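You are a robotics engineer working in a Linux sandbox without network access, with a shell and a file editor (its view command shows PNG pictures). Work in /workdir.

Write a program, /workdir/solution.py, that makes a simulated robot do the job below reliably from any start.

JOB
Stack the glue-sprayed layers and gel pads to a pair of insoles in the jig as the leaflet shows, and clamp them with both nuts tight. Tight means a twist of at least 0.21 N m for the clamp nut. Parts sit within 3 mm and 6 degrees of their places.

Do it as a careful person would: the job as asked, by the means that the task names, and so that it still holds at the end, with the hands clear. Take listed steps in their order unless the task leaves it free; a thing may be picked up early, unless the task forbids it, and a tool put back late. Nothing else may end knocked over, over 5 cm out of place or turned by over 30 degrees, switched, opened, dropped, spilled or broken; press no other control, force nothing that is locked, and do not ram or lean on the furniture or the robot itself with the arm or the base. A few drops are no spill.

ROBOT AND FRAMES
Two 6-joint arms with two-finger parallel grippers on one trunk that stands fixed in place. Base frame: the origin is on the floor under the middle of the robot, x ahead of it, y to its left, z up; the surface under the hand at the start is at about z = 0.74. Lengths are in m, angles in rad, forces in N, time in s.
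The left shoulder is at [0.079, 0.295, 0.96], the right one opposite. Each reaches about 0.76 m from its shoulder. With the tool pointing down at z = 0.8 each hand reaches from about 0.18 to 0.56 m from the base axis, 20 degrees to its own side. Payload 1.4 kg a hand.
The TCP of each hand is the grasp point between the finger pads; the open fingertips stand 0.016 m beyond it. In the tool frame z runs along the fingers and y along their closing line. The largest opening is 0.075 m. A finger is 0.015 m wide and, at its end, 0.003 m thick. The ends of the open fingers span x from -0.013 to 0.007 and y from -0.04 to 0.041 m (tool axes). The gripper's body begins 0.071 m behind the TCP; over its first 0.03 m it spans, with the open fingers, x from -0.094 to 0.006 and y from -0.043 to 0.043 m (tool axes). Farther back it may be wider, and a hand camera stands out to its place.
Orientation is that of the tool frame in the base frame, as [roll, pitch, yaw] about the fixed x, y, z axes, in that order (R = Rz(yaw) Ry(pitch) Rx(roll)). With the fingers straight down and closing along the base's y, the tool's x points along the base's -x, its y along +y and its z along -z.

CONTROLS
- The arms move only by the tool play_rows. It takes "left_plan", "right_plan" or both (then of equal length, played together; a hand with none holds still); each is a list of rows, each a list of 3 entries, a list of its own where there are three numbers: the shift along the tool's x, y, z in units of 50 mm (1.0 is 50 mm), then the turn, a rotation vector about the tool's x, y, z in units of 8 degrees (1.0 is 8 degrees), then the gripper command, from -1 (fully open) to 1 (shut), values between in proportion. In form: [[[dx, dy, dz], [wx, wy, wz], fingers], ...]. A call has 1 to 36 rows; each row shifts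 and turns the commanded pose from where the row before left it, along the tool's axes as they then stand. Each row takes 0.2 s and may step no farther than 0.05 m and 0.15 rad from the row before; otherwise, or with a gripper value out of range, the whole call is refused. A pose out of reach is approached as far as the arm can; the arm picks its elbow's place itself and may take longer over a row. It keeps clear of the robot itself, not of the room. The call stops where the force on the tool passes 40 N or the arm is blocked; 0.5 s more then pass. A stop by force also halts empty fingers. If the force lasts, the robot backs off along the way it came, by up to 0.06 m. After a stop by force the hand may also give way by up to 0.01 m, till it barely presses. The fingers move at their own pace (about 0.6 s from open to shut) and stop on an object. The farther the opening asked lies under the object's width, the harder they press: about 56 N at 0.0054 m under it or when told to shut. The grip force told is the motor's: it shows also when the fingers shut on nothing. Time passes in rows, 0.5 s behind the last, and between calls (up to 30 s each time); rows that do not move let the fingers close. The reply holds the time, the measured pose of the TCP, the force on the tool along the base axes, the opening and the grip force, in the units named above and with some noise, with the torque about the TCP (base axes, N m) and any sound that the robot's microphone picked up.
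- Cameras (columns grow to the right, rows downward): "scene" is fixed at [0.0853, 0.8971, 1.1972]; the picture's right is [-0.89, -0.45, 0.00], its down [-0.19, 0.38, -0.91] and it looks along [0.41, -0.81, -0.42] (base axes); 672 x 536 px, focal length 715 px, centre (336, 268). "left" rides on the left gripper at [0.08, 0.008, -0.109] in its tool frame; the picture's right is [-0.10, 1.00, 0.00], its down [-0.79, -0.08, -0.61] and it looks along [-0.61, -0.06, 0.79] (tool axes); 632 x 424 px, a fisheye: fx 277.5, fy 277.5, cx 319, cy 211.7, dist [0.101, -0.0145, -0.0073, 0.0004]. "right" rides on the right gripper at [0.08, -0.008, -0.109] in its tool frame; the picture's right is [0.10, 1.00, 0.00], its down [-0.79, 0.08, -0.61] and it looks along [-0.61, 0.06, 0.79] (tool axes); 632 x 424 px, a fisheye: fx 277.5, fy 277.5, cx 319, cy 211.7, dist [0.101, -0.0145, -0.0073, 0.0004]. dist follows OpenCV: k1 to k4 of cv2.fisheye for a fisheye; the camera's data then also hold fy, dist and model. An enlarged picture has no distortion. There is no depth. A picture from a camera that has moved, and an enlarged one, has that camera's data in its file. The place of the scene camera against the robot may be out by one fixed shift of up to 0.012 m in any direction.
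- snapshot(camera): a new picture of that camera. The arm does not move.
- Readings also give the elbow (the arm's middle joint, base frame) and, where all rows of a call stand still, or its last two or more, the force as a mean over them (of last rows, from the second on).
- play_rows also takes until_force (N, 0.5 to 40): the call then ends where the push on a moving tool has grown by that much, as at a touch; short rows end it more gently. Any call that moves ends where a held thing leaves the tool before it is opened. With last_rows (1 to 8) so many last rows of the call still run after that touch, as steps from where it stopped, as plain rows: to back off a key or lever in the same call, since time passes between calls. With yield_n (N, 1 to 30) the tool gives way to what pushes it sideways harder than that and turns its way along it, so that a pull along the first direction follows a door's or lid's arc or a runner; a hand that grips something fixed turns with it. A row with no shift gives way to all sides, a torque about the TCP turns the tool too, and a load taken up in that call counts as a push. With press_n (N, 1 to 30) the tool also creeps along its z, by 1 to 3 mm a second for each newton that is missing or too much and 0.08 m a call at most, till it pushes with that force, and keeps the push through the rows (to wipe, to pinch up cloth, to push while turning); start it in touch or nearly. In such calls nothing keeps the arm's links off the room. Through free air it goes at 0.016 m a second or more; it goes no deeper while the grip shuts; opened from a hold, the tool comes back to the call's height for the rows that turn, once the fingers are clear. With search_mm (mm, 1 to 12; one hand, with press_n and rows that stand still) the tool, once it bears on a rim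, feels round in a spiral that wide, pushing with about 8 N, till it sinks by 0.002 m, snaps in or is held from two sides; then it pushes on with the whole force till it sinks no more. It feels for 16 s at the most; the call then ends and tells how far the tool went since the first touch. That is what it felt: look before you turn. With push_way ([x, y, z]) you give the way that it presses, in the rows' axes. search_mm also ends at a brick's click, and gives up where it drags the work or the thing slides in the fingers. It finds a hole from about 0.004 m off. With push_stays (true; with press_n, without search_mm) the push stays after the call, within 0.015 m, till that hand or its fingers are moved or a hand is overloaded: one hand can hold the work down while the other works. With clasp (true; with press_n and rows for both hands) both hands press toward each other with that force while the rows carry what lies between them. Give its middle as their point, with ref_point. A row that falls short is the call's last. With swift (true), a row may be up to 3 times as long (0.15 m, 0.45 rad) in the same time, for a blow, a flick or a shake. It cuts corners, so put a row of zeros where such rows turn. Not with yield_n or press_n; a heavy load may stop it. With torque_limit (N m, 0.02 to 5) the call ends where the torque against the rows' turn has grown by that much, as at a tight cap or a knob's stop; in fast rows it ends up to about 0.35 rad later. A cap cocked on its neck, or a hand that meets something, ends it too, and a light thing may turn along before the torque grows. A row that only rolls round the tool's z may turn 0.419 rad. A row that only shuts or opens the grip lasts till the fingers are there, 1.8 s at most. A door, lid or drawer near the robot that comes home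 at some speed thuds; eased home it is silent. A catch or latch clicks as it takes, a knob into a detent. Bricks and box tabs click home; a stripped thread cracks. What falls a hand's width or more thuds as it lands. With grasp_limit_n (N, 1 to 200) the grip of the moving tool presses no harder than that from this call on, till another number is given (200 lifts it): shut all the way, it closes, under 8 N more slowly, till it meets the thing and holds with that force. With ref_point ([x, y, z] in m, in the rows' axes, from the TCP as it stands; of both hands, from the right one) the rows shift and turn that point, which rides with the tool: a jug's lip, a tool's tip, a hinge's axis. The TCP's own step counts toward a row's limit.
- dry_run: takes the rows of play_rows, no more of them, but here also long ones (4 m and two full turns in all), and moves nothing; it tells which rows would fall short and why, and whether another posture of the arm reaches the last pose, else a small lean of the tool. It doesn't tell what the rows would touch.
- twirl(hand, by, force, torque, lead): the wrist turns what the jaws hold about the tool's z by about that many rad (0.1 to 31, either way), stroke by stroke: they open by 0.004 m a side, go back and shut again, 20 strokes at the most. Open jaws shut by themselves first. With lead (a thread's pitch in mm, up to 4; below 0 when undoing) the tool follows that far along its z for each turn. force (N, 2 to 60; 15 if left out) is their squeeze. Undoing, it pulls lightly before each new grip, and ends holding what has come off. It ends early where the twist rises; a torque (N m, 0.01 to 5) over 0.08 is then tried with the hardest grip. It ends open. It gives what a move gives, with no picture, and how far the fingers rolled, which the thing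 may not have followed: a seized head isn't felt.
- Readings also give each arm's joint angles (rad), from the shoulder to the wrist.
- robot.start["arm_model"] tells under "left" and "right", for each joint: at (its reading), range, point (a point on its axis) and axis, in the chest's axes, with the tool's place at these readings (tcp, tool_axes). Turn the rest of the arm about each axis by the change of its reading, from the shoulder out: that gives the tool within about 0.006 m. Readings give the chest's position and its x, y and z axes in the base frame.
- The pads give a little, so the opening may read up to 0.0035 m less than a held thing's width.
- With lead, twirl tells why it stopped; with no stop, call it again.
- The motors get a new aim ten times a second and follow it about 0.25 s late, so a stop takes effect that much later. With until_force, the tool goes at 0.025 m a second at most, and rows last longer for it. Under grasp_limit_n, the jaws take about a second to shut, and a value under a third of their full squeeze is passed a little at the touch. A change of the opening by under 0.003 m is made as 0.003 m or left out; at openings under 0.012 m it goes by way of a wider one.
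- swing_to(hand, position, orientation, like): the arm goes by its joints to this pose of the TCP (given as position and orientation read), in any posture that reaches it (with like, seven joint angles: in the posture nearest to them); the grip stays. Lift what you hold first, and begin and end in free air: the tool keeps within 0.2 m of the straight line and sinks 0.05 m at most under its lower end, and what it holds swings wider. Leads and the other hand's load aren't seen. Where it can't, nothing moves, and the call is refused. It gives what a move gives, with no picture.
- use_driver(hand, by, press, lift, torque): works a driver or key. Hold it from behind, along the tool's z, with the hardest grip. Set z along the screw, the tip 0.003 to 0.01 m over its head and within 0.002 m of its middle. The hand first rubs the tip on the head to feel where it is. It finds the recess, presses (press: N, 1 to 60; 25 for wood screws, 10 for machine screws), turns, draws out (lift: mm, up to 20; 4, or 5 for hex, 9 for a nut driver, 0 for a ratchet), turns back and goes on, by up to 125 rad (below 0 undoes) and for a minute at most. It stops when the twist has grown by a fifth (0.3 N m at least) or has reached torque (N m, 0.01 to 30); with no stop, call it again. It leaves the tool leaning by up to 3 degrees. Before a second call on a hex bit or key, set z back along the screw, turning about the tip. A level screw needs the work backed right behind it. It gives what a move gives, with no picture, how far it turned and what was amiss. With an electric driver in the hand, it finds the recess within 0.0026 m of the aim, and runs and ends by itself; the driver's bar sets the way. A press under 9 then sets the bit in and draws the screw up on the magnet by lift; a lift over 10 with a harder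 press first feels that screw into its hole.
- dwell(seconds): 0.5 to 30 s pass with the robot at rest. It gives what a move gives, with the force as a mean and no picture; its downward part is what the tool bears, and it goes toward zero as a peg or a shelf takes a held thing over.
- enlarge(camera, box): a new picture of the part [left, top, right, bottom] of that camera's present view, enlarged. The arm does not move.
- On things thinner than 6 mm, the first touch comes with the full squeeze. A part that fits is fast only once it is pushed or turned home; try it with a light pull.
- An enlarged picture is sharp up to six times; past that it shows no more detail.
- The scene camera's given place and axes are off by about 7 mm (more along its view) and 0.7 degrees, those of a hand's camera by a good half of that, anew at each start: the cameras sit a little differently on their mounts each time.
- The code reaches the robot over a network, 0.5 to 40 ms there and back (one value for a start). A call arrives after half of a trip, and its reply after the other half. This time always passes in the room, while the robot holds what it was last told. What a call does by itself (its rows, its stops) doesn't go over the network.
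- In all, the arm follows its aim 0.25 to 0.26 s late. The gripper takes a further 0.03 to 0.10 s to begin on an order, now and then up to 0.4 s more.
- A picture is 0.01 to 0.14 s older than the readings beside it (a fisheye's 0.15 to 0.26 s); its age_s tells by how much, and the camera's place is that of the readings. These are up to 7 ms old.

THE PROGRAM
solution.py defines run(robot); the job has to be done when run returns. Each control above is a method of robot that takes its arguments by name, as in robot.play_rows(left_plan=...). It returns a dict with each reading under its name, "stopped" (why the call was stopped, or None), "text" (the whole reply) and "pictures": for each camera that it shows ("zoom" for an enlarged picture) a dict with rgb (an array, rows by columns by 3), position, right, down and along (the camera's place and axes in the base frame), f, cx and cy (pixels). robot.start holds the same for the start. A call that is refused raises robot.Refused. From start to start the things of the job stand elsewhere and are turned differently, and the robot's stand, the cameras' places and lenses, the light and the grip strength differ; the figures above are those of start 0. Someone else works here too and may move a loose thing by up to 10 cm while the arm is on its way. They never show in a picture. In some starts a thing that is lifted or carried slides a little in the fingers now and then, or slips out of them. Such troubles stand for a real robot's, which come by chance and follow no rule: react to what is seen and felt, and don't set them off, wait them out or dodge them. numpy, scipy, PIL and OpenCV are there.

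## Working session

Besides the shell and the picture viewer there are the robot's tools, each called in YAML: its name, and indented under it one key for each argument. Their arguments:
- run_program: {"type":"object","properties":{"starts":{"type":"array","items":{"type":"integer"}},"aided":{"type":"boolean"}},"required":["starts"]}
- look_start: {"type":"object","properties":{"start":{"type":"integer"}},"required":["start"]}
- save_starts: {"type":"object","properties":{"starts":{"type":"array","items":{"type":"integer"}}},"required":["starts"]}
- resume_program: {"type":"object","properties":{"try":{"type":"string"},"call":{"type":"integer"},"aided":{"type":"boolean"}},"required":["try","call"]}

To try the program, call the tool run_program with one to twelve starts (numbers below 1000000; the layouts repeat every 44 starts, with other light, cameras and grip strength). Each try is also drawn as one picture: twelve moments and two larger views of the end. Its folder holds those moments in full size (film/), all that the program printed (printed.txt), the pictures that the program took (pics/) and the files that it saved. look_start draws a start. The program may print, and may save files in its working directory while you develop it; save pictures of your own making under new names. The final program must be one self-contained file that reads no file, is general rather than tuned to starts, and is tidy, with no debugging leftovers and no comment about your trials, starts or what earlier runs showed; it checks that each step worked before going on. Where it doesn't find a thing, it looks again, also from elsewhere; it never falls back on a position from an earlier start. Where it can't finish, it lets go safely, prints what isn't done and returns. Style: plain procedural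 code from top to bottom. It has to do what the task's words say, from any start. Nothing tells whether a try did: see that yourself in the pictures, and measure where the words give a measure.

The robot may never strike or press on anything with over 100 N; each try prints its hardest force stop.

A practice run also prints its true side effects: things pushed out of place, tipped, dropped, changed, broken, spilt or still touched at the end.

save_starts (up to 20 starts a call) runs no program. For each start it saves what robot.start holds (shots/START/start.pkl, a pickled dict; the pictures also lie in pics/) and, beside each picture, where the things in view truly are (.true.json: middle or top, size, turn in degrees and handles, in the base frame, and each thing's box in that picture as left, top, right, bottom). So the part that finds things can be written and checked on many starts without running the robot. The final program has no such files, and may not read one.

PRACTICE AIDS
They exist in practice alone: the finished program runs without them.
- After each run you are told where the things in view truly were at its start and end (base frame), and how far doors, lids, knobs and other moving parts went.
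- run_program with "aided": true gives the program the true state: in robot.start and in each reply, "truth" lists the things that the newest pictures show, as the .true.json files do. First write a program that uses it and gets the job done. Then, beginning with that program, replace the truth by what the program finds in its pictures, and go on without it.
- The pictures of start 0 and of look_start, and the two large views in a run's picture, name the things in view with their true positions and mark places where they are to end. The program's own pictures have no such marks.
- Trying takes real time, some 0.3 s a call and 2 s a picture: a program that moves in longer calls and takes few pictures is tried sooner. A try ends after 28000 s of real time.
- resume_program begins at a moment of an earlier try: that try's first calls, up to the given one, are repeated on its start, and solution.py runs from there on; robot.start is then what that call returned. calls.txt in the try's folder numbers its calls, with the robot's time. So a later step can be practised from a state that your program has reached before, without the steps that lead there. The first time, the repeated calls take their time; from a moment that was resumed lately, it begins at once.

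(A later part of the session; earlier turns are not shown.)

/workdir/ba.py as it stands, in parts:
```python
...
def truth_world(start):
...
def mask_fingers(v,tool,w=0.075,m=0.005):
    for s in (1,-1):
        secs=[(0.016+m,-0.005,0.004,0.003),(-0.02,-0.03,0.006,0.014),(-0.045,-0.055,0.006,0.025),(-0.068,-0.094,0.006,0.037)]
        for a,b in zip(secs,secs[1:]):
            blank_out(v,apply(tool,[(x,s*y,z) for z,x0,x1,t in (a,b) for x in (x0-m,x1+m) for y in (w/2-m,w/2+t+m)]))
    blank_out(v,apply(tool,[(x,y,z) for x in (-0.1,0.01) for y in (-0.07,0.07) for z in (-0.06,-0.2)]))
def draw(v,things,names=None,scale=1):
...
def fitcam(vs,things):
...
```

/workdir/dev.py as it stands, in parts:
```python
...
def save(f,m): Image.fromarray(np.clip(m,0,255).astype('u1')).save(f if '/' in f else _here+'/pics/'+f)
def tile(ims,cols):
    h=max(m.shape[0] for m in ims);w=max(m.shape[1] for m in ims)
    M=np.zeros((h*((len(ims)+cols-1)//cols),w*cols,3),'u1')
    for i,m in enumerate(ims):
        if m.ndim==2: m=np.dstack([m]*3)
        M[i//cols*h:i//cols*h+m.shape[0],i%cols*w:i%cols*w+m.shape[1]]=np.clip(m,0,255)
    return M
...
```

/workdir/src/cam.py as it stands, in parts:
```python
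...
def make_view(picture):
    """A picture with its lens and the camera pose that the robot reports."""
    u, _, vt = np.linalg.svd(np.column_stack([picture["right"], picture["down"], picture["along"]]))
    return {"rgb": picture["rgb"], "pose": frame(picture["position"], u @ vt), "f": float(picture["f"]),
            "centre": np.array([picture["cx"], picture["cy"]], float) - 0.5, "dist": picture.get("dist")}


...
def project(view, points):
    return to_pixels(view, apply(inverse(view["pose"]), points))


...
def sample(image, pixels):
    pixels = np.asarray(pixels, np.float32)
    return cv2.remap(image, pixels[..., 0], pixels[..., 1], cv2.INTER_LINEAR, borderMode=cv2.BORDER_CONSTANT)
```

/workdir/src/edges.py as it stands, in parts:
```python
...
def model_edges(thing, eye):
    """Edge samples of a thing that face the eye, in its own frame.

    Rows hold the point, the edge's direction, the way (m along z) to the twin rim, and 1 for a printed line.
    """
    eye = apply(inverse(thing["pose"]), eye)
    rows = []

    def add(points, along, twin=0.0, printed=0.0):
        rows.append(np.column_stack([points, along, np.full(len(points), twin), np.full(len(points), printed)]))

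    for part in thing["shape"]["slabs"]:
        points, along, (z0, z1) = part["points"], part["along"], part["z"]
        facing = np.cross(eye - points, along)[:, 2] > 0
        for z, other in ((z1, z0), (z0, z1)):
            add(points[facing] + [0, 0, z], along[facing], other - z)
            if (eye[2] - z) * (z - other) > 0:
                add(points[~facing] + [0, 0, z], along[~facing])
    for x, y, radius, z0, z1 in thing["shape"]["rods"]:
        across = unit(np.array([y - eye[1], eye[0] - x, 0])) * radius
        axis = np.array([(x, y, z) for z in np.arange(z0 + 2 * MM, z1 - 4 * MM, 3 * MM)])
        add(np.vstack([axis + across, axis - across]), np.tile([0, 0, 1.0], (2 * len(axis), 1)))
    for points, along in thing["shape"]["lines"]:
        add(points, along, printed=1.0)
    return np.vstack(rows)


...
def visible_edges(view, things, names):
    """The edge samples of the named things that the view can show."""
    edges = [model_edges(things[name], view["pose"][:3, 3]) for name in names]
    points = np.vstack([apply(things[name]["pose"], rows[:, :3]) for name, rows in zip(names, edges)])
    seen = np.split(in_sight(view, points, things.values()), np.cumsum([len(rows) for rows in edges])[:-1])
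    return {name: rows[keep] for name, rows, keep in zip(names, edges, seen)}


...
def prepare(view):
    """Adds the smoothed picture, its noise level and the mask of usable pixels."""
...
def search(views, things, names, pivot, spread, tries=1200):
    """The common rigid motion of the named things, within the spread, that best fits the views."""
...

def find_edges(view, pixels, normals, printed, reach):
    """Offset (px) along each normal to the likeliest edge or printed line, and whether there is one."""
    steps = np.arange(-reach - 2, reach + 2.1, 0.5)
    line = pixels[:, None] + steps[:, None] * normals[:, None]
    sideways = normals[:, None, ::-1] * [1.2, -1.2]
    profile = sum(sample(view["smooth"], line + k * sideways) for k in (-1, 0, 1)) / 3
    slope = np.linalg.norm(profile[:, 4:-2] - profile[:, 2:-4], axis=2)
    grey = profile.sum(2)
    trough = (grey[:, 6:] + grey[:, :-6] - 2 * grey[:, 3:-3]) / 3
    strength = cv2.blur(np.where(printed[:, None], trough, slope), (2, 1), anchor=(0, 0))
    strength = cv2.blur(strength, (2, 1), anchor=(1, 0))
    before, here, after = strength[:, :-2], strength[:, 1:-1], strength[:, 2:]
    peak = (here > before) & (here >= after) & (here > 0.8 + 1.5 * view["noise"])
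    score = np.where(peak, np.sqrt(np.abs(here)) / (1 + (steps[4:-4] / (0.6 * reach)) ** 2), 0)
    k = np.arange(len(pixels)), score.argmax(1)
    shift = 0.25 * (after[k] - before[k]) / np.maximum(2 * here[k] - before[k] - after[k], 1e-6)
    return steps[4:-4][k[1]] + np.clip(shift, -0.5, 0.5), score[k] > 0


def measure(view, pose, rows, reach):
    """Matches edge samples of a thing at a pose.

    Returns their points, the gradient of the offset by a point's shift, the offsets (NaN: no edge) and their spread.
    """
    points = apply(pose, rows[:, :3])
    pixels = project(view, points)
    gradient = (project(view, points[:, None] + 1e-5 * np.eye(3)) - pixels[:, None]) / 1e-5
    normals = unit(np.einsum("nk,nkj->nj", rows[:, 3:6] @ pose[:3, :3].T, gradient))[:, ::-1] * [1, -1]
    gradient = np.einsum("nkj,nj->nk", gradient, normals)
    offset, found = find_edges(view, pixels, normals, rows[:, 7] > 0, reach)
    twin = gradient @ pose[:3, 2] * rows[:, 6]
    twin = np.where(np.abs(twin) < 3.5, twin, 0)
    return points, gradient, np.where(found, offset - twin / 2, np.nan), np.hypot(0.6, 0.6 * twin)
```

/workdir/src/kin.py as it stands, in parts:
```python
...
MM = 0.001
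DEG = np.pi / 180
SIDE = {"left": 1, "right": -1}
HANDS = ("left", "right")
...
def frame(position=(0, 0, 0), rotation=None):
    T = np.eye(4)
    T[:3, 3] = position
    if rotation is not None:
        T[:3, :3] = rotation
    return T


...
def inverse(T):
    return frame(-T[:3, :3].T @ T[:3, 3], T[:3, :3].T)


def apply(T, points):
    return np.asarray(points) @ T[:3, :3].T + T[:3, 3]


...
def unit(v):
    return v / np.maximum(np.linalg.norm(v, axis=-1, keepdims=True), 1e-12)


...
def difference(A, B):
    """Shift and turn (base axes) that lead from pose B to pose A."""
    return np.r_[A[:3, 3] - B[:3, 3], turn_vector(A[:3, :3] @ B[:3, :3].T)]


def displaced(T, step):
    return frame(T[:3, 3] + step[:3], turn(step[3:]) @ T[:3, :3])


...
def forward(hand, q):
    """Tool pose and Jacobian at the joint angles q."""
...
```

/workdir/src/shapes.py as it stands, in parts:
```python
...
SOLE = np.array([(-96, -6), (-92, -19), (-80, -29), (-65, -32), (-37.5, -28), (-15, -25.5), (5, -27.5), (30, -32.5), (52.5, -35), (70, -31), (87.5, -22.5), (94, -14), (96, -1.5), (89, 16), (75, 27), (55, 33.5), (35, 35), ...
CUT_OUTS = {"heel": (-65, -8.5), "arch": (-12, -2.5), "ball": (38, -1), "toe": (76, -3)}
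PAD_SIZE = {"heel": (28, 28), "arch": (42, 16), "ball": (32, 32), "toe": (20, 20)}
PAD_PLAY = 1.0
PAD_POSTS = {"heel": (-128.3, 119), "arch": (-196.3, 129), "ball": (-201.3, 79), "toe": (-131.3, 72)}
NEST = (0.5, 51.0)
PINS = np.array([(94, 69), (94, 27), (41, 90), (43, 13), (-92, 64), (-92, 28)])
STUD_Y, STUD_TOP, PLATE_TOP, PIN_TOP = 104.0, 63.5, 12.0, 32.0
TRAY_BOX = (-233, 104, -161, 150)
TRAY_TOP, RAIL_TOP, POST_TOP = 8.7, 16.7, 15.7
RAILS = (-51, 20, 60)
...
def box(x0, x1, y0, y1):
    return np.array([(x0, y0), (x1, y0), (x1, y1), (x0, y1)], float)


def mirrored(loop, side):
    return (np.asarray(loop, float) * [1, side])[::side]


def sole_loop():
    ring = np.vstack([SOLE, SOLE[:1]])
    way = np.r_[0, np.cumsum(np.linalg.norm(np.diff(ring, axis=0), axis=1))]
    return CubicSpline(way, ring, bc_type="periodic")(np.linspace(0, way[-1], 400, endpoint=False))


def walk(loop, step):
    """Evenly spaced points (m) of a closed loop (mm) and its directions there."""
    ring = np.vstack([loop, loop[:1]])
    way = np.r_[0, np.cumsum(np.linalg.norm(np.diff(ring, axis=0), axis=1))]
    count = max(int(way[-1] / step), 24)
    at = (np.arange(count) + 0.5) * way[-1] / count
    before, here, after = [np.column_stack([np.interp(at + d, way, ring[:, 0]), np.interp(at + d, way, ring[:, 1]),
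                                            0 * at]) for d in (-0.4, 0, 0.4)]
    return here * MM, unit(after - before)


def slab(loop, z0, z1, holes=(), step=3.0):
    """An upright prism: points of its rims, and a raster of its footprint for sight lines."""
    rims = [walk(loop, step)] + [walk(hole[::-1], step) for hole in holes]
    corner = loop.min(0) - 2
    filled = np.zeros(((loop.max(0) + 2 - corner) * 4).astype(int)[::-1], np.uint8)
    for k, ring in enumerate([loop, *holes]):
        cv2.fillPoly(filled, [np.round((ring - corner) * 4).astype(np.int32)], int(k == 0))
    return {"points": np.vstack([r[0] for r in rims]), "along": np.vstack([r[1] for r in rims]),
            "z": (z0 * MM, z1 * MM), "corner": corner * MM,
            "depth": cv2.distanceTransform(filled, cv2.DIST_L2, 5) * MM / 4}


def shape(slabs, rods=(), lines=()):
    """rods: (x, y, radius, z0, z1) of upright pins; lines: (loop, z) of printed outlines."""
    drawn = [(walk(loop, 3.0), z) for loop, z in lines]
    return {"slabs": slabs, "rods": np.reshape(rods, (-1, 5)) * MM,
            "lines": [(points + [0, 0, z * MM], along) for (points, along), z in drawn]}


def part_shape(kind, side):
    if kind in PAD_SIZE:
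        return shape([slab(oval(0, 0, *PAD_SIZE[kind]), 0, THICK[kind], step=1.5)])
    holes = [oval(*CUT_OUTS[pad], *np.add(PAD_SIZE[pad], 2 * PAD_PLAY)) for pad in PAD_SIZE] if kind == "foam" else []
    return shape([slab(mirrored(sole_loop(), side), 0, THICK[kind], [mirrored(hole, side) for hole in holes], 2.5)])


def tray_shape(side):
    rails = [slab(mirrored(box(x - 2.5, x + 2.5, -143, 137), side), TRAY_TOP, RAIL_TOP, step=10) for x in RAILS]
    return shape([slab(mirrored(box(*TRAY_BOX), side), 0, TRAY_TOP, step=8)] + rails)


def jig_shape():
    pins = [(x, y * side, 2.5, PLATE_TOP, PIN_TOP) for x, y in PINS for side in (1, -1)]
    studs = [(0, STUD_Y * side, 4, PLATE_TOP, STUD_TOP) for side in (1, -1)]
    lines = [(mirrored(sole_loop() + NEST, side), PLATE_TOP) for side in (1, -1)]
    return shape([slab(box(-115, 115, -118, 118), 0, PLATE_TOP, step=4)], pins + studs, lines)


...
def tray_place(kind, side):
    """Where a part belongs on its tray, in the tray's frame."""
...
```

```bash
cd /workdir; ls runs; cat > /tmp/a.py <<'E'
import sys;sys.path.insert(0,'/workdir')
from ba import *
st=int(sys.argv[1]);d=sorted(glob.glob(f'runs/*_start{st}'))[-1]
things=truth_world(st);out=[]
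for h,q,a,b,qc,tag,w in pickle.load(open(d+'/log.pkl','rb')):
    tool=forward(h,q)[0]
    vs=[prepare(make_view(p)) for p in (a,b) if p]
    for v in vs: mask_fingers(v,tool,w)
    v=vs[0];T0=v['pose']
    for sp in (1,0.3):
        M,sc=search([v],things,list(things),frame(v['pose'][:3,3]),np.array([.012,.012,.012,.1,.1,.08])*sp,3000 if sp==1 else 500)
        v['pose']=inverse(M)@v['pose']
    fr=fitcam([v],things)
    if fr<0.75: print('bad',tag,fr)
    out.append(dict(h=h,q=q,qc=qc,T0=T0,pose=v['pose'],pics=[p for p in (a,b) if p],tag=tag,w=w,fr=fr))
pickle.dump(out,open(f'/tmp/views{st}.pkl','wb'))
E
export OMP_NUM_THREADS=1 OPENBLAS_NUM_THREADS=1; python3 /tmp/a.py 4 & python3 /tmp/a.py 10; wait
```

```text
002_start1
003_start0
005_start3
006_start4
007_start10
007_start4
```

```bash
cd /workdir; cat > /tmp/b.py <<'E'
import sys;sys.path.insert(0,'/workdir')
from ba import *
from scipy.spatial import cKDTree
import scipy.sparse as sp
G=dev.__dict__
# resample sole to 36 control points
if len(G['SOLE'])<30:
    L=sole_loop();t=unit(np.roll(L,-1,0)-np.roll(L,1,0));ds=np.linalg.norm(np.roll(L,-1,0)-L,axis=1)+22*np.linalg.norm(np.roll(t,-1,0)-t,axis=1)
    c=np.r_[0,np.cumsum(ds)];G['SOLE']=L[np.searchsorted(c,np.arange(36)*c[-1]/36)]
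S0=G['SOLE'].copy();N=unit(np.roll(S0,-1,0)-np.roll(S0,1,0))[:,::-1]*[1,-1]
names=['NEST','PINS','STUD_Y','PLATE_TOP','TRAY_BOX','TRAY_TOP','RAILS','PAD_PLAY']
def pack():
    return np.concatenate([np.zeros(len(S0))]+[np.ravel(G[n]) for n in names]+[np.ravel(list(G['CUT_OUTS'].values())),[G['THICK'][k] for k in ('board','foam','cover','block','heel')]]).astype(float)
shapes0={n:np.shape(G[n]) for n in names}
def unpack(p):
    G['SOLE']=S0+N*p[:len(S0),None];i=len(S0)
    for n in names:
        k=int(np.prod(shapes0[n]));G[n]=p[i:i+k].reshape(shapes0[n])+0;i+=k
    for k in G['CUT_OUTS']: G['CUT_OUTS'][k]=p[i:i+2]+0;i+=2
    for k in ('board','foam','cover','block'): G['THICK'][k]=p[i];i+=1
    for k in PAD_SIZE: G['THICK'][k]=p[i]
def allshapes():
    d={'jig':jig_shape()}
    for h in HANDS:
        d[h+' tray']=tray_shape(SIDE[h])
        for k in THICK: d[h+' '+k]=part_shape(k,SIDE[h])
    return d
def sig(s): return np.concatenate([np.r_[p['points'].ravel(),p['z']] for p in s['slabs']]+[s['rods'].ravel()]+[l[0].ravel() for l in s['lines']])
p=pack();NP=len(p)
W={st:truth_world(st) for st in (4,10)}
V=[]
for st in (4,10):
    for o in pickle.load(open(f'/tmp/views{st}.pkl','rb')):
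        if o['tag'][0]!='tour': continue
        o['st']=st;o['vs']=[prepare(make_view(q)) for q in o['pics']]
        for v in o['vs']: mask_fingers(v,forward(o['h'],o['q'])[0],o['w']);v['pose']=o['pose'];v['smooth']=v['smooth']
        V.append(o)
tn=list(W[4]);zk=['board','foam','cover','block','pad']
iz=NP;il=iz+5;it=il+6;iv=it+2*3*len(tn);NT=iv+6*len(V)
lens=np.zeros(6);dz=np.zeros(5)
for reach in (7,5,3,3):
    unpack(p);base=allshapes();pert={n:[] for n in tn}
    for j in range(NP):
        unpack(p+0.002*np.eye(NP)[j])
        for n,s in allshapes().items():
            a,b=sig(s),sig(base[n])
            if len(a)==len(b) and np.abs(a-b).max()>1e-9:
                for q in s['slabs']: q.pop('depth')
                pert[n].append((j,s))
    unpack(p)
    for st in W:
        for n in tn: W[st][n]['shape']=base[n]
    As=[];bs=[]
    for k,o in enumerate(V):
        th=W[o['st']];c=o['vs'][0]['pose'][:3,3]
        E=[visible_edges(v,th,tn) for v in o['vs']]
        for ti,n in enumerate(tn):
            if not sum(len(e[n]) for e in E): continue
            full=model_edges(th[n],c);tree=cKDTree(full[:,:3]);D=[]
            for j,s in pert[n]:
                f2=model_edges(dict(shape=s,pose=th[n]['pose']),c)
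                if len(f2)==len(full):
                    d=(f2[:,:3]-full[:,:3])/0.002
                    if np.abs(d).max()<0.01: D.append((j,d@th[n]['pose'][:3,:3].T))
            for v,e in zip(o['vs'],E):
                rows=e[n]
                if not len(rows): continue
                P,g,off,s=measure(v,th[n]['pose'],rows,reach);ok=~np.isnan(off)&(s<0.61)
                P,g,off,s,rows=P[ok],g[ok],off[ok],s[ok],rows[ok]
                if not len(rows): continue
                A=np.zeros((len(P),NT));idx=tree.query(rows[:,:3])[1]
                for j,d in D: A[:,j]=np.sum(g*d[idx],1)
                A[:,iv+6*k:iv+6*k+6]=-np.hstack([g,np.cross(P-c,g)])*MM
                j=it+3*(ti+len(tn)*(o['st']==10));A[:,j:j+2]=g[:,:2]*MM;A[:,j+2]=np.cross(P-th[n]['pose'][:3,3],g)[:,2]*0.01
                kind=n.split()[-1];kind='pad' if kind in PAD_SIZE else kind
                if kind in zk: A[:,iz+zk.index(kind)]=g[:,2]*MM
                px=project(v,P);nr=unit(project(v,P+1e-5*rows[:,3:6]@th[n]['pose'][:3,:3].T)-px)[:,::-1]*[1,-1]
                j=il+3*(v['dist'] is None);A[:,j:j+2]=nr;A[:,j+2]=np.sum(nr*(px-v['centre']),1)*0.001
                As.append(sp.csr_matrix(A/s[:,None]));bs.append(off/s)
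    A=sp.vstack(As).tocsr();b=np.concatenate(bs);x=np.zeros(NT)
    H0=np.eye(NT)*1.0;g0=np.zeros(NT)
    H0[il+3:il+6,il+3:il+6]+=np.eye(3)*1e6
    # gauge: sole bbox centred, no net rotation; pitch of layers 100 mm
    def bb(pp):
        unpack(pp);L=sole_loop();return L.max(0)+L.min(0)
    r=bb(p);Jb=np.array([(bb(p+0.01*np.eye(NP)[j])-r)/0.01 for j in range(NP)]).T;unpack(p)
    H0[:NP,:NP]+=1e5*Jb.T@Jb;g0[:NP]-=1e5*Jb.T@r
    for itn in range(8):
        w=1/(1+((b-A@x)/max(1,reach*0.7**itn))**2)**2
        Aw=A.multiply(w[:,None]).tocsr()
        x=np.linalg.solve((A.T@Aw).toarray()+H0,Aw.T@b+g0)
    r=b-A@x;print(reach,len(b),np.mean(np.abs(r)<2),np.median(np.abs(r))*0.6,flush=True)
    p=p+x[:NP];lens+=x[il:it];dz+=x[iz:il]
    for k,o in enumerate(V):
        T=displaced(o['vs'][0]['pose'],x[iv+6*k:iv+6*k+6]*MM)
        for v in o['vs']:
            j=il+3*(v['dist'] is None);v['pose']=T;v['centre']=v['centre']+x[j:j+2];v['f']*=1+0.001*x[j+2]
    for st in W:
        for ti,n in enumerate(tn):
            j=it+3*(ti+len(tn)*(st==10));kind=n.split()[-1];kind='pad' if kind in PAD_SIZE else kind
            W[st][n]['pose']=displaced(W[st][n]['pose'],np.r_[x[j:j+2]*MM,x[iz+zk.index(kind)]*MM if kind in zk else 0,0,0,x[j+2]*0.01])
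unpack(p)
print('lens',lens,'dz',dz)
print(np.round(G['SOLE'],2).tolist());L=sole_loop();print(L.min(0),L.max(0))
for n in names+['CUT_OUTS','THICK']: print(n,G[n])
for st in W:
    for h in HANDS:
        for k in THICK:
            d=difference(inverse(W[st][h+' tray']['pose'])@W[st][h+' '+k]['pose'],tray_place(k,SIDE[h]));print(k,np.round([d[0]*1000,d[1]*1000*SIDE[h],d[5]/DEG*SIDE[h]],2),end=' ')
        print()
print('pin gap',[np.linalg.norm(L+G['NEST']-q,axis=1).min() for q in G['PINS']])
base=allshapes()
for st in W:
    for n in tn: W[st][n]['shape']=base[n]
pickle.dump(W,open('/tmp/W.pkl','wb'))
save('a.png',tile([draw(V[k]['vs'][1],W[4],scale=1.5) for k in (5,6,11,13)],2))
E
time python3 /tmp/b.py
```

```text
7 113172 0.8561216555331708 0.21212049136611855
5 137583 0.9197066498041182 0.16308257917338062
3 129665 0.9379632128947673 0.15665584178865755
3 113024 0.9318374858437146 0.17021970995344946
lens [-0.116 -0.118  0.27   0.     0.     0.   ] dz [ 1.757  3.778 -0.559 -0.929 -0.63 ]
[[-96.02, -6.0], [-94.42, -14.85], [-89.36, -22.37], [-82.32, -28.0], [-72.83, -31.45], [-60.52, -32.03], [-47.27, -30.24], [-31.87, -27.39], [-17.52, -25.82], [-4.22, -26.43], [11.14, -28.97], [26.38, -32.18], [41.92, -34.78], [54.08, -34.85], [66.04, -32.3], [79.65, -26.87], [87.74, -21.36], [92.94, -14.43], [95.72, -6.14], [95.58, 2.88], [91.34, 12.09], [84.47, 19.19], [74.54, 26.0], [63.47, 30.9], [50.5, 34.09], [37.17, 35.12], [23.85, 34.17], [8.45, 31.36], [-7.78, 27.25], [-23.94, 23.0], [-40.36, 19.77], [-54.81, 18.5], [-70.35, 16.94], [-81.06, 13.58], [-89.31, 7.69], [-93.74, 1.45]]
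[-96.074 -35.118] [96.074 35.115]
NEST [ 0.993 52.635]
PINS [[ 91.478  70.929]
 [ 91.908  29.186]
 [ 40.058  91.306]
 [ 41.546  13.211]
 [-91.702  63.818]
 [-92.058  27.421]]
STUD_Y 103.84295523502288
PLATE_TOP 12.19216287063481
TRAY_BOX [-233.376  102.467 -160.863  149.704]
TRAY_TOP 7.1008327614583235
RAILS [-48.988  21.15   60.87 ]
PAD_PLAY 0.3821457991387842
CUT_OUTS {'heel': array([-66.513,  -7.304]), 'arch': array([-14.419,  -0.142]), 'ball': array([35.67 ,  0.555]), 'toe': array([72.762, -1.523])}
THICK {'board': np.float64(0.5579134065665448), 'foam': np.float64(0.7073125397593345), 'cover': np.float64(2.985673809167914), 'block': np.float64(14.121773711346872), 'heel': np.float64(4.8018162905555375), 'arch': np.float64(4.8018162905555375), 'ball': np.float64(4.8018162905555375), 'toe': np.float64(4.8018162905555375)}
board [0.99 0.35 0.04] foam [0.82 0.5  0.01] cover [0.78 0.56 0.01] block [0.68 0.17 0.05] heel [ 0.56  0.57 -0.11] arch [ 0.55  0.64 -0.04] ball [ 0.52  0.63 -0.17] toe [ 0.57  0.55 -0.18] 
board [0.95 0.38 0.02] foam [0.86 0.51 0.02] cover [0.94 0.61 0.01] block [ 0.62  0.25 -0.03] heel [0.72 0.63 0.01] arch [ 0.68  0.68 -0.01] ball [ 0.63  0.68 -0.13] toe [ 0.66  0.61 -0.11] 
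board [0.89 0.43 0.03] foam [ 0.78  0.56 -0.02] cover [0.79 0.53 0.01] block [0.64 0.28 0.03] heel [0.59 0.55 0.05] arch [ 0.62  0.6  -0.1 ] ball [0.55 0.67 0.26] toe [0.53 0.59 0.2 ] 
board [0.92 0.39 0.04] foam [0.81 0.52 0.04] cover [0.79 0.57 0.05] block [ 0.54  0.22 -0.03] heel [ 0.58  0.57 -0.04] arch [0.53 0.6  0.06] ball [0.5  0.59 0.03] toe [0.54 0.57 0.  ] 
pin gap [np.float64(3.405865989429409), np.float64(3.7174841537691994), np.float64(3.574191942198802), np.float64(4.770065912887002), np.float64(4.865105933156414), np.float64(4.637800872327605)]
real	1m28.857s
user	1m26.292s
sys	0m2.549s
```

View /workdir/pics/a.png

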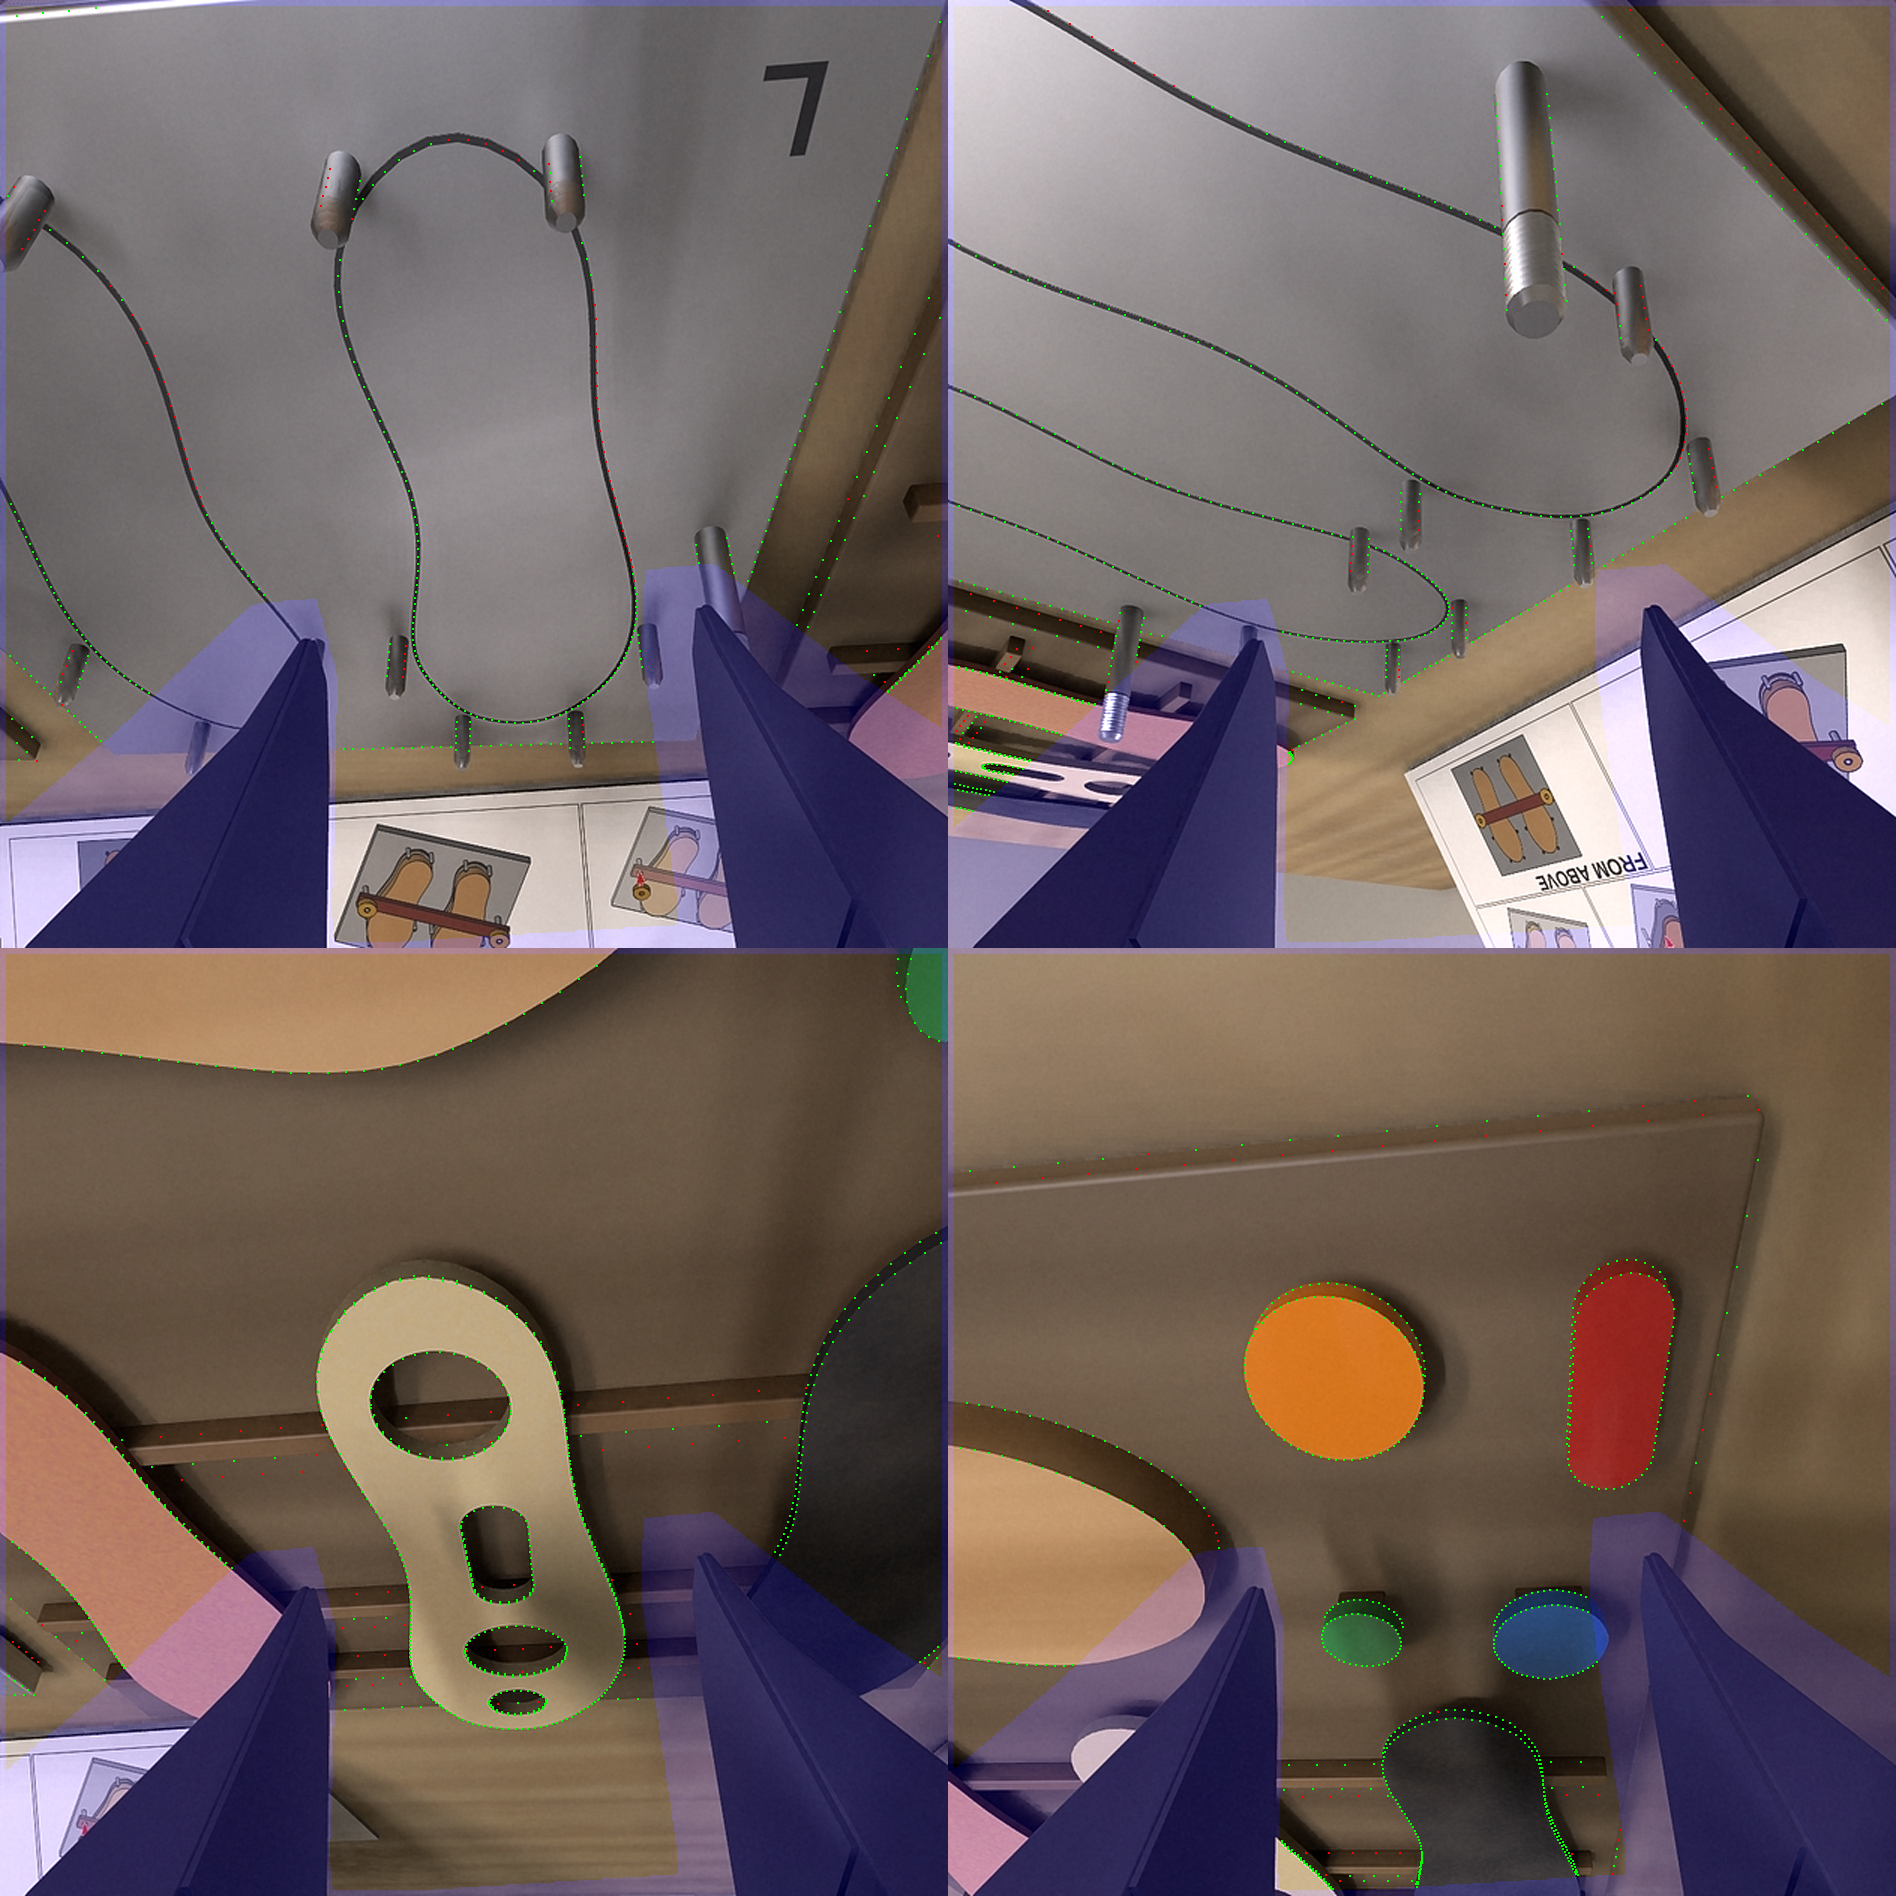

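```bash
cd /workdir; python3 - <<'E'
import re
s=open('src/shapes.py').read()
s=re.sub(r'SOLE = .*\n','SOLE = np.array([[-96.02, -6.0], [-94.42, -14.85], [-89.36, -22.37], [-82.32, -28.0], [-72.83, -31.45], [-60.52, -32.03], [-47.27, -30.24], [-31.87, -27.39], [-17.52, -25.82], [-4.22, -26.43], [11.14, -28.97], [26.38, -32.18], [41.92, -34.78], [54.08, -34.85], [66.04, -32.3], [79.65, -26.87], [87.74, -21.36], [92.94, -14.43], [95.72, -6.14], [95.58, 2.88], [91.34, 12.09], [84.47, 19.19], [74.54, 26.0], [63.47, 30.9], [50.5, 34.09], [37.17, 35.12], [23.85, 34.17], [8.45, 31.36], [-7.78, 27.25], [-23.94, 23.0], [-40.36, 19.77], [-54.81, 18.5], [-70.35, 16.94], [-81.06, 13.58], [-89.31, 7.69], [-93.74, 1.45]])\n',s,1)
s=re.sub(r'CUT_OUTS = .*\n','CUT_OUTS = {"heel": (-66.5, -7.3), "arch": (-14.4, -0.1), "ball": (35.7, 0.5), "toe": (72.7, -1.5)}\n',s,1)
s=s.replace('PAD_PLAY = 1.0','PAD_PLAY = 0.5').replace('NEST = (0.5, 51.0)','NEST = (0.5, 52.6)\nLINE_OUT = 0.0').replace('(-233, 104, -161, 150)','(-234, 102, -161.3, 149.3)').replace('8.7, 16.7, 15.7','8.5, 16.5, 15.5')
s=re.sub(r'PINS = .*\n','PINS = np.array([(91.5, 70.9), (91.9, 29.2), (40, 91.3), (41.5, 13.2), (-91.7, 63.8), (-92, 27.4)])\n',s,1)
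s=s.replace('def slab(loop, z0, z1, holes=(), step=3.0):','def slab(loop, z0, z1, holes=(), step=3.0, blunt=0.1):').replace('"corner": corner * MM,','"corner": corner * MM, "blunt": blunt * MM,')
s=s.replace('''    rails = [slab(mirrored(box(x - 2.5, x + 2.5, -143, 137), side), TRAY_TOP, RAIL_TOP, step=10) for x in RAILS]
''','').replace('TRAY_TOP, step=8)] + rails)','TRAY_TOP, step=8, blunt=1.0)])').replace('PLATE_TOP, step=4)]','PLATE_TOP, step=4, blunt=0.7)]')
s=s.replace('sole_loop() + NEST, side), PLATE_TOP','grown(sole_loop(), LINE_OUT) + NEST, side), PLATE_TOP').replace('def walk(','''def grown(loop, by):
    return loop + by * unit(np.roll(loop, -1, 0) - np.roll(loop, 1, 0))[:, ::-1] * [1, -1]


def walk(''')
open('src/shapes.py','w').write(s)
s=open('src/edges.py').read()
s=s.replace('''the way (m along z) to the twin rim, and 1 for a printed line.''','''the way (m along z) to the twin rim, 1 for a printed line,
    and how blunt the edge is (m).''')
s=s.replace('''    def add(points, along, twin=0.0, printed=0.0):
        rows.append(np.column_stack([points, along, np.full(len(points), twin), np.full(len(points), printed)]))''','''    def add(points, along, blunt, twin=0.0, printed=0.0):
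        rows.append(np.column_stack([points, along, np.tile([twin, printed, blunt], (len(points), 1))]))''')
s=s.replace('along[facing], other - z)','along[facing], part["blunt"], other - z)').replace('along[~facing])','along[~facing], part["blunt"])').replace('(2 * len(axis), 1)))','(2 * len(axis), 1)), 0.5 * MM)').replace('add(points, along, printed=1.0)','add(points, along, 0.1 * MM, printed=1.0)')
a=s.index('def find_edges');b=s.index('    before, here, after = strength')
s=s[:a]+'''def find_edges(view, pixels, normals, line_width, reach):
    """Offset (px) along each normal to the likeliest edge or printed line (width > 0), and whether there is one."""
    steps = np.arange(-reach - 5, reach + 5.1, 0.5)
    line = pixels[:, None] + steps[:, None] * normals[:, None]
    sideways = normals[:, None, ::-1] * [1.2, -1.2]
    profile = sum(sample(view["smooth"], line + k * sideways) for k in (-1, 0, 1)) / 3
    middle = np.arange(8, len(steps) - 8)
    slope = np.linalg.norm(profile[:, middle + 1] - profile[:, middle - 1], axis=2)
    grey, flank = profile.mean(2), np.clip(np.round(1.3 * line_width), 3, 8).astype(int)[:, None]
    trough = np.minimum(*[np.take_along_axis(grey, middle + k * flank, 1) for k in (-1, 1)]) - grey[:, middle]
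    strength = np.where(line_width[:, None] > 0, 2 * trough, slope)
    strength = (strength[:, :-2] + 2 * strength[:, 1:-1] + strength[:, 2:]) / 4
'''+s[b:]
s=s.replace('steps[4:-4]','steps[10:-10]').replace('''    offset, found = find_edges(view, pixels, normals, rows[:, 7] > 0, reach)''','''    scale = np.linalg.norm(gradient, axis=1)
    line_width = rows[:, 7] * 0.8 * MM * np.linalg.norm(np.cross(gradient, pose[:3, 2]), axis=1)
    offset, found = find_edges(view, pixels, normals, line_width, reach)''').replace('''    return points, gradient, np.where(found, offset - twin / 2, np.nan), np.hypot(0.6, 0.6 * twin)''','''    spread = np.sqrt(0.25 + (0.6 * twin) ** 2 + (scale * rows[:, 8]) ** 2)
    return points, gradient, np.where(found, offset - twin / 2, np.nan), spread''')
open('src/edges.py','w').write(s)
s=open('/tmp/b.py').read()
s=s.replace("'PLATE_TOP','TRAY_BOX','TRAY_TOP','RAILS',","'LINE_OUT','TRAY_BOX','TRAY_TOP',").replace("ok=~np.isnan(off)&(s<0.61)","ok=~np.isnan(off)&((rows[:,6]==0)|(np.abs(g[:,2]*rows[:,6])>6))").replace("    # gauge","    H0[NP-5:NP,NP-5:NP]+=np.eye(5)*1e9\n    # gauge").replace("(7,5,3,3)","(5,3,3,3)")
s=s[:s.index("save('a.png'")]+'''
ims=[]
for z in (12,30,32,63.5):
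    acc=[]
    for o in V:
        v=o['vs'][1];J=W[o['st']]['jig']['pose']
        if np.linalg.norm((v['pose']-J)[:2,3])>0.23: continue
        X,Y=np.meshgrid(np.arange(-.12,.12,.00025),np.arange(.12,0,-.00025))
        for s in (1,-1):
            px=project(v,apply(J,np.stack([X,Y*s,X*0+z*MM],-1)))
            m=sample(v['smooth'].mean(2),px);m=np.hypot(cv2.Sobel(m,-1,1,0),cv2.Sobel(m,-1,0,1));m[sample(v['free'],px)<255]=np.nan;acc.append(np.minimum(m,50))
    m=np.nan_to_num(np.nanmean(acc,0))*9;m=np.dstack([np.clip(m,0,255).astype('u1')]*3)
    for x,y in list(G['PINS'])+[(0,G['STUD_Y'])]: cv2.circle(m,(int(round((x+120)*4)),int(round((120-y)*4))),1,(255,0,0),-1)
    ims.append(m)
save('a.png',tile(ims,2))
pickle.dump([(o['st'],o['vs'][0]['pose']) for o in V],open('/tmp/poses.pkl','wb'))
'''
open('/tmp/b.py','w').write(s)
E
time python3 /tmp/b.py
```

```text
5 86588 0.9585392895089389 0.1348205559030544
3 85254 0.9765876087925494 0.11603665359451415
3 85260 0.9767651888341543 0.11372780215039782
3 85221 0.9769305687565272 0.11343706152664089
lens [-0.12  -0.128 -0.214  0.     0.    -0.   ] dz [-1.375 -1.212 -1.314 -1.386 -1.325]
[[-96.49, -5.98], [-94.85, -15.03], [-89.67, -22.66], [-82.5, -28.33], [-72.88, -31.73], [-60.51, -32.25], [-47.24, -30.43], [-31.84, -27.56], [-17.51, -26.01], [-4.24, -26.63], [11.1, -29.16], [26.34, -32.38], [41.9, -34.98], [54.1, -35.05], [66.11, -32.53], [79.77, -27.11], [87.98, -21.62], [93.31, -14.63], [96.17, -6.21], [96.03, 2.99], [91.67, 12.32], [84.7, 19.46], [74.68, 26.25], [63.55, 31.15], [50.54, 34.32], [37.17, 35.32], [23.83, 34.36], [8.41, 31.54], [-7.82, 27.42], [-23.98, 23.17], [-40.38, 19.89], [-54.82, 18.58], [-70.37, 17.04], [-81.15, 13.76], [-89.52, 7.91], [-94.13, 1.64]]
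[-96.539 -35.316] [96.539 35.316]
NEST [ 0.671 52.415]
PINS [[ 91.821  71.165]
 [ 92.171  29.223]
 [ 40.229  91.716]
 [ 41.802  13.36 ]
 [-91.665  63.682]
 [-91.823  27.319]]
STUD_Y 103.74829726610385
LINE_OUT -0.6011676601317688
TRAY_BOX [-234.339  102.671 -160.664  151.17 ]
TRAY_TOP 6.416413566559989
PAD_PLAY 0.4579525773555876
CUT_OUTS {'heel': array([-66.787,  -7.385]), 'arch': array([-14.504,  -0.157]), 'ball': array([35.814,  0.561]), 'toe': array([73.089, -1.514])}
THICK {'board': np.float64(3.0000000033631644), 'foam': np.float64(5.000000003283174), 'cover': np.float64(2.99999997368407), 'block': np.float64(14.000000691575382), 'heel': np.float64(4.999999987533771), 'arch': np.float64(4.999999987533771), 'ball': np.float64(4.999999987533771), 'toe': np.float64(4.999999987533771)}
board [ 0.98  0.75 -0.  ] foam [ 0.85  1.36 -0.02] cover [ 0.86  1.96 -0.02] block [-0.1   0.82 -0.  ] heel [-0.03  2.   -0.09] arch [-0.31  2.11 -0.08] ball [-0.35  1.89 -0.23] toe [-0.03  1.76 -0.24] 
board [ 0.85  0.78 -0.  ] foam [0.85 1.37 0.  ] cover [0.89 1.98 0.  ] block [-0.18  0.84 -0.07] heel [ 0.06  2.   -0.09] arch [-0.32  2.08  0.03] ball [-0.35  1.85 -0.08] toe [-0.01  1.78 -0.11] 
board [ 1.04  0.7  -0.02] foam [ 0.95  1.28 -0.03] cover [ 1.02  1.83 -0.03] block [ 0.04  0.78 -0.01] heel [0.13 1.91 0.12] arch [-0.15  1.98 -0.12] ball [-0.19  1.8   0.17] toe [0.08 1.68 0.21] 
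board [ 1.11  0.76 -0.03] foam [ 1.16  1.35 -0.02] cover [ 1.2   1.92 -0.  ] block [ 0.1   0.89 -0.12] heel [ 0.42  2.   -0.13] arch [0.08 2.08 0.  ] ball [ 0.02  1.89 -0.08] toe [ 0.33  1.8  -0.04] 
pin gap [np.float64(3.8099055883738404), np.float64(3.6195342850623895), np.float64(4.007695925610585), np.float64(4.137910326380046), np.float64(4.397462783524732), np.float64(3.7437852065052426)]<stdin>:3: DeprecationWarning: 'count' is passed as positional argument
<stdin>:4: DeprecationWarning: 'count' is passed as positional argument
<stdin>:6: DeprecationWarning: 'count' is passed as positional argument

real	1m34.240s
user	1m31.162s
sys	0m2.954s
```

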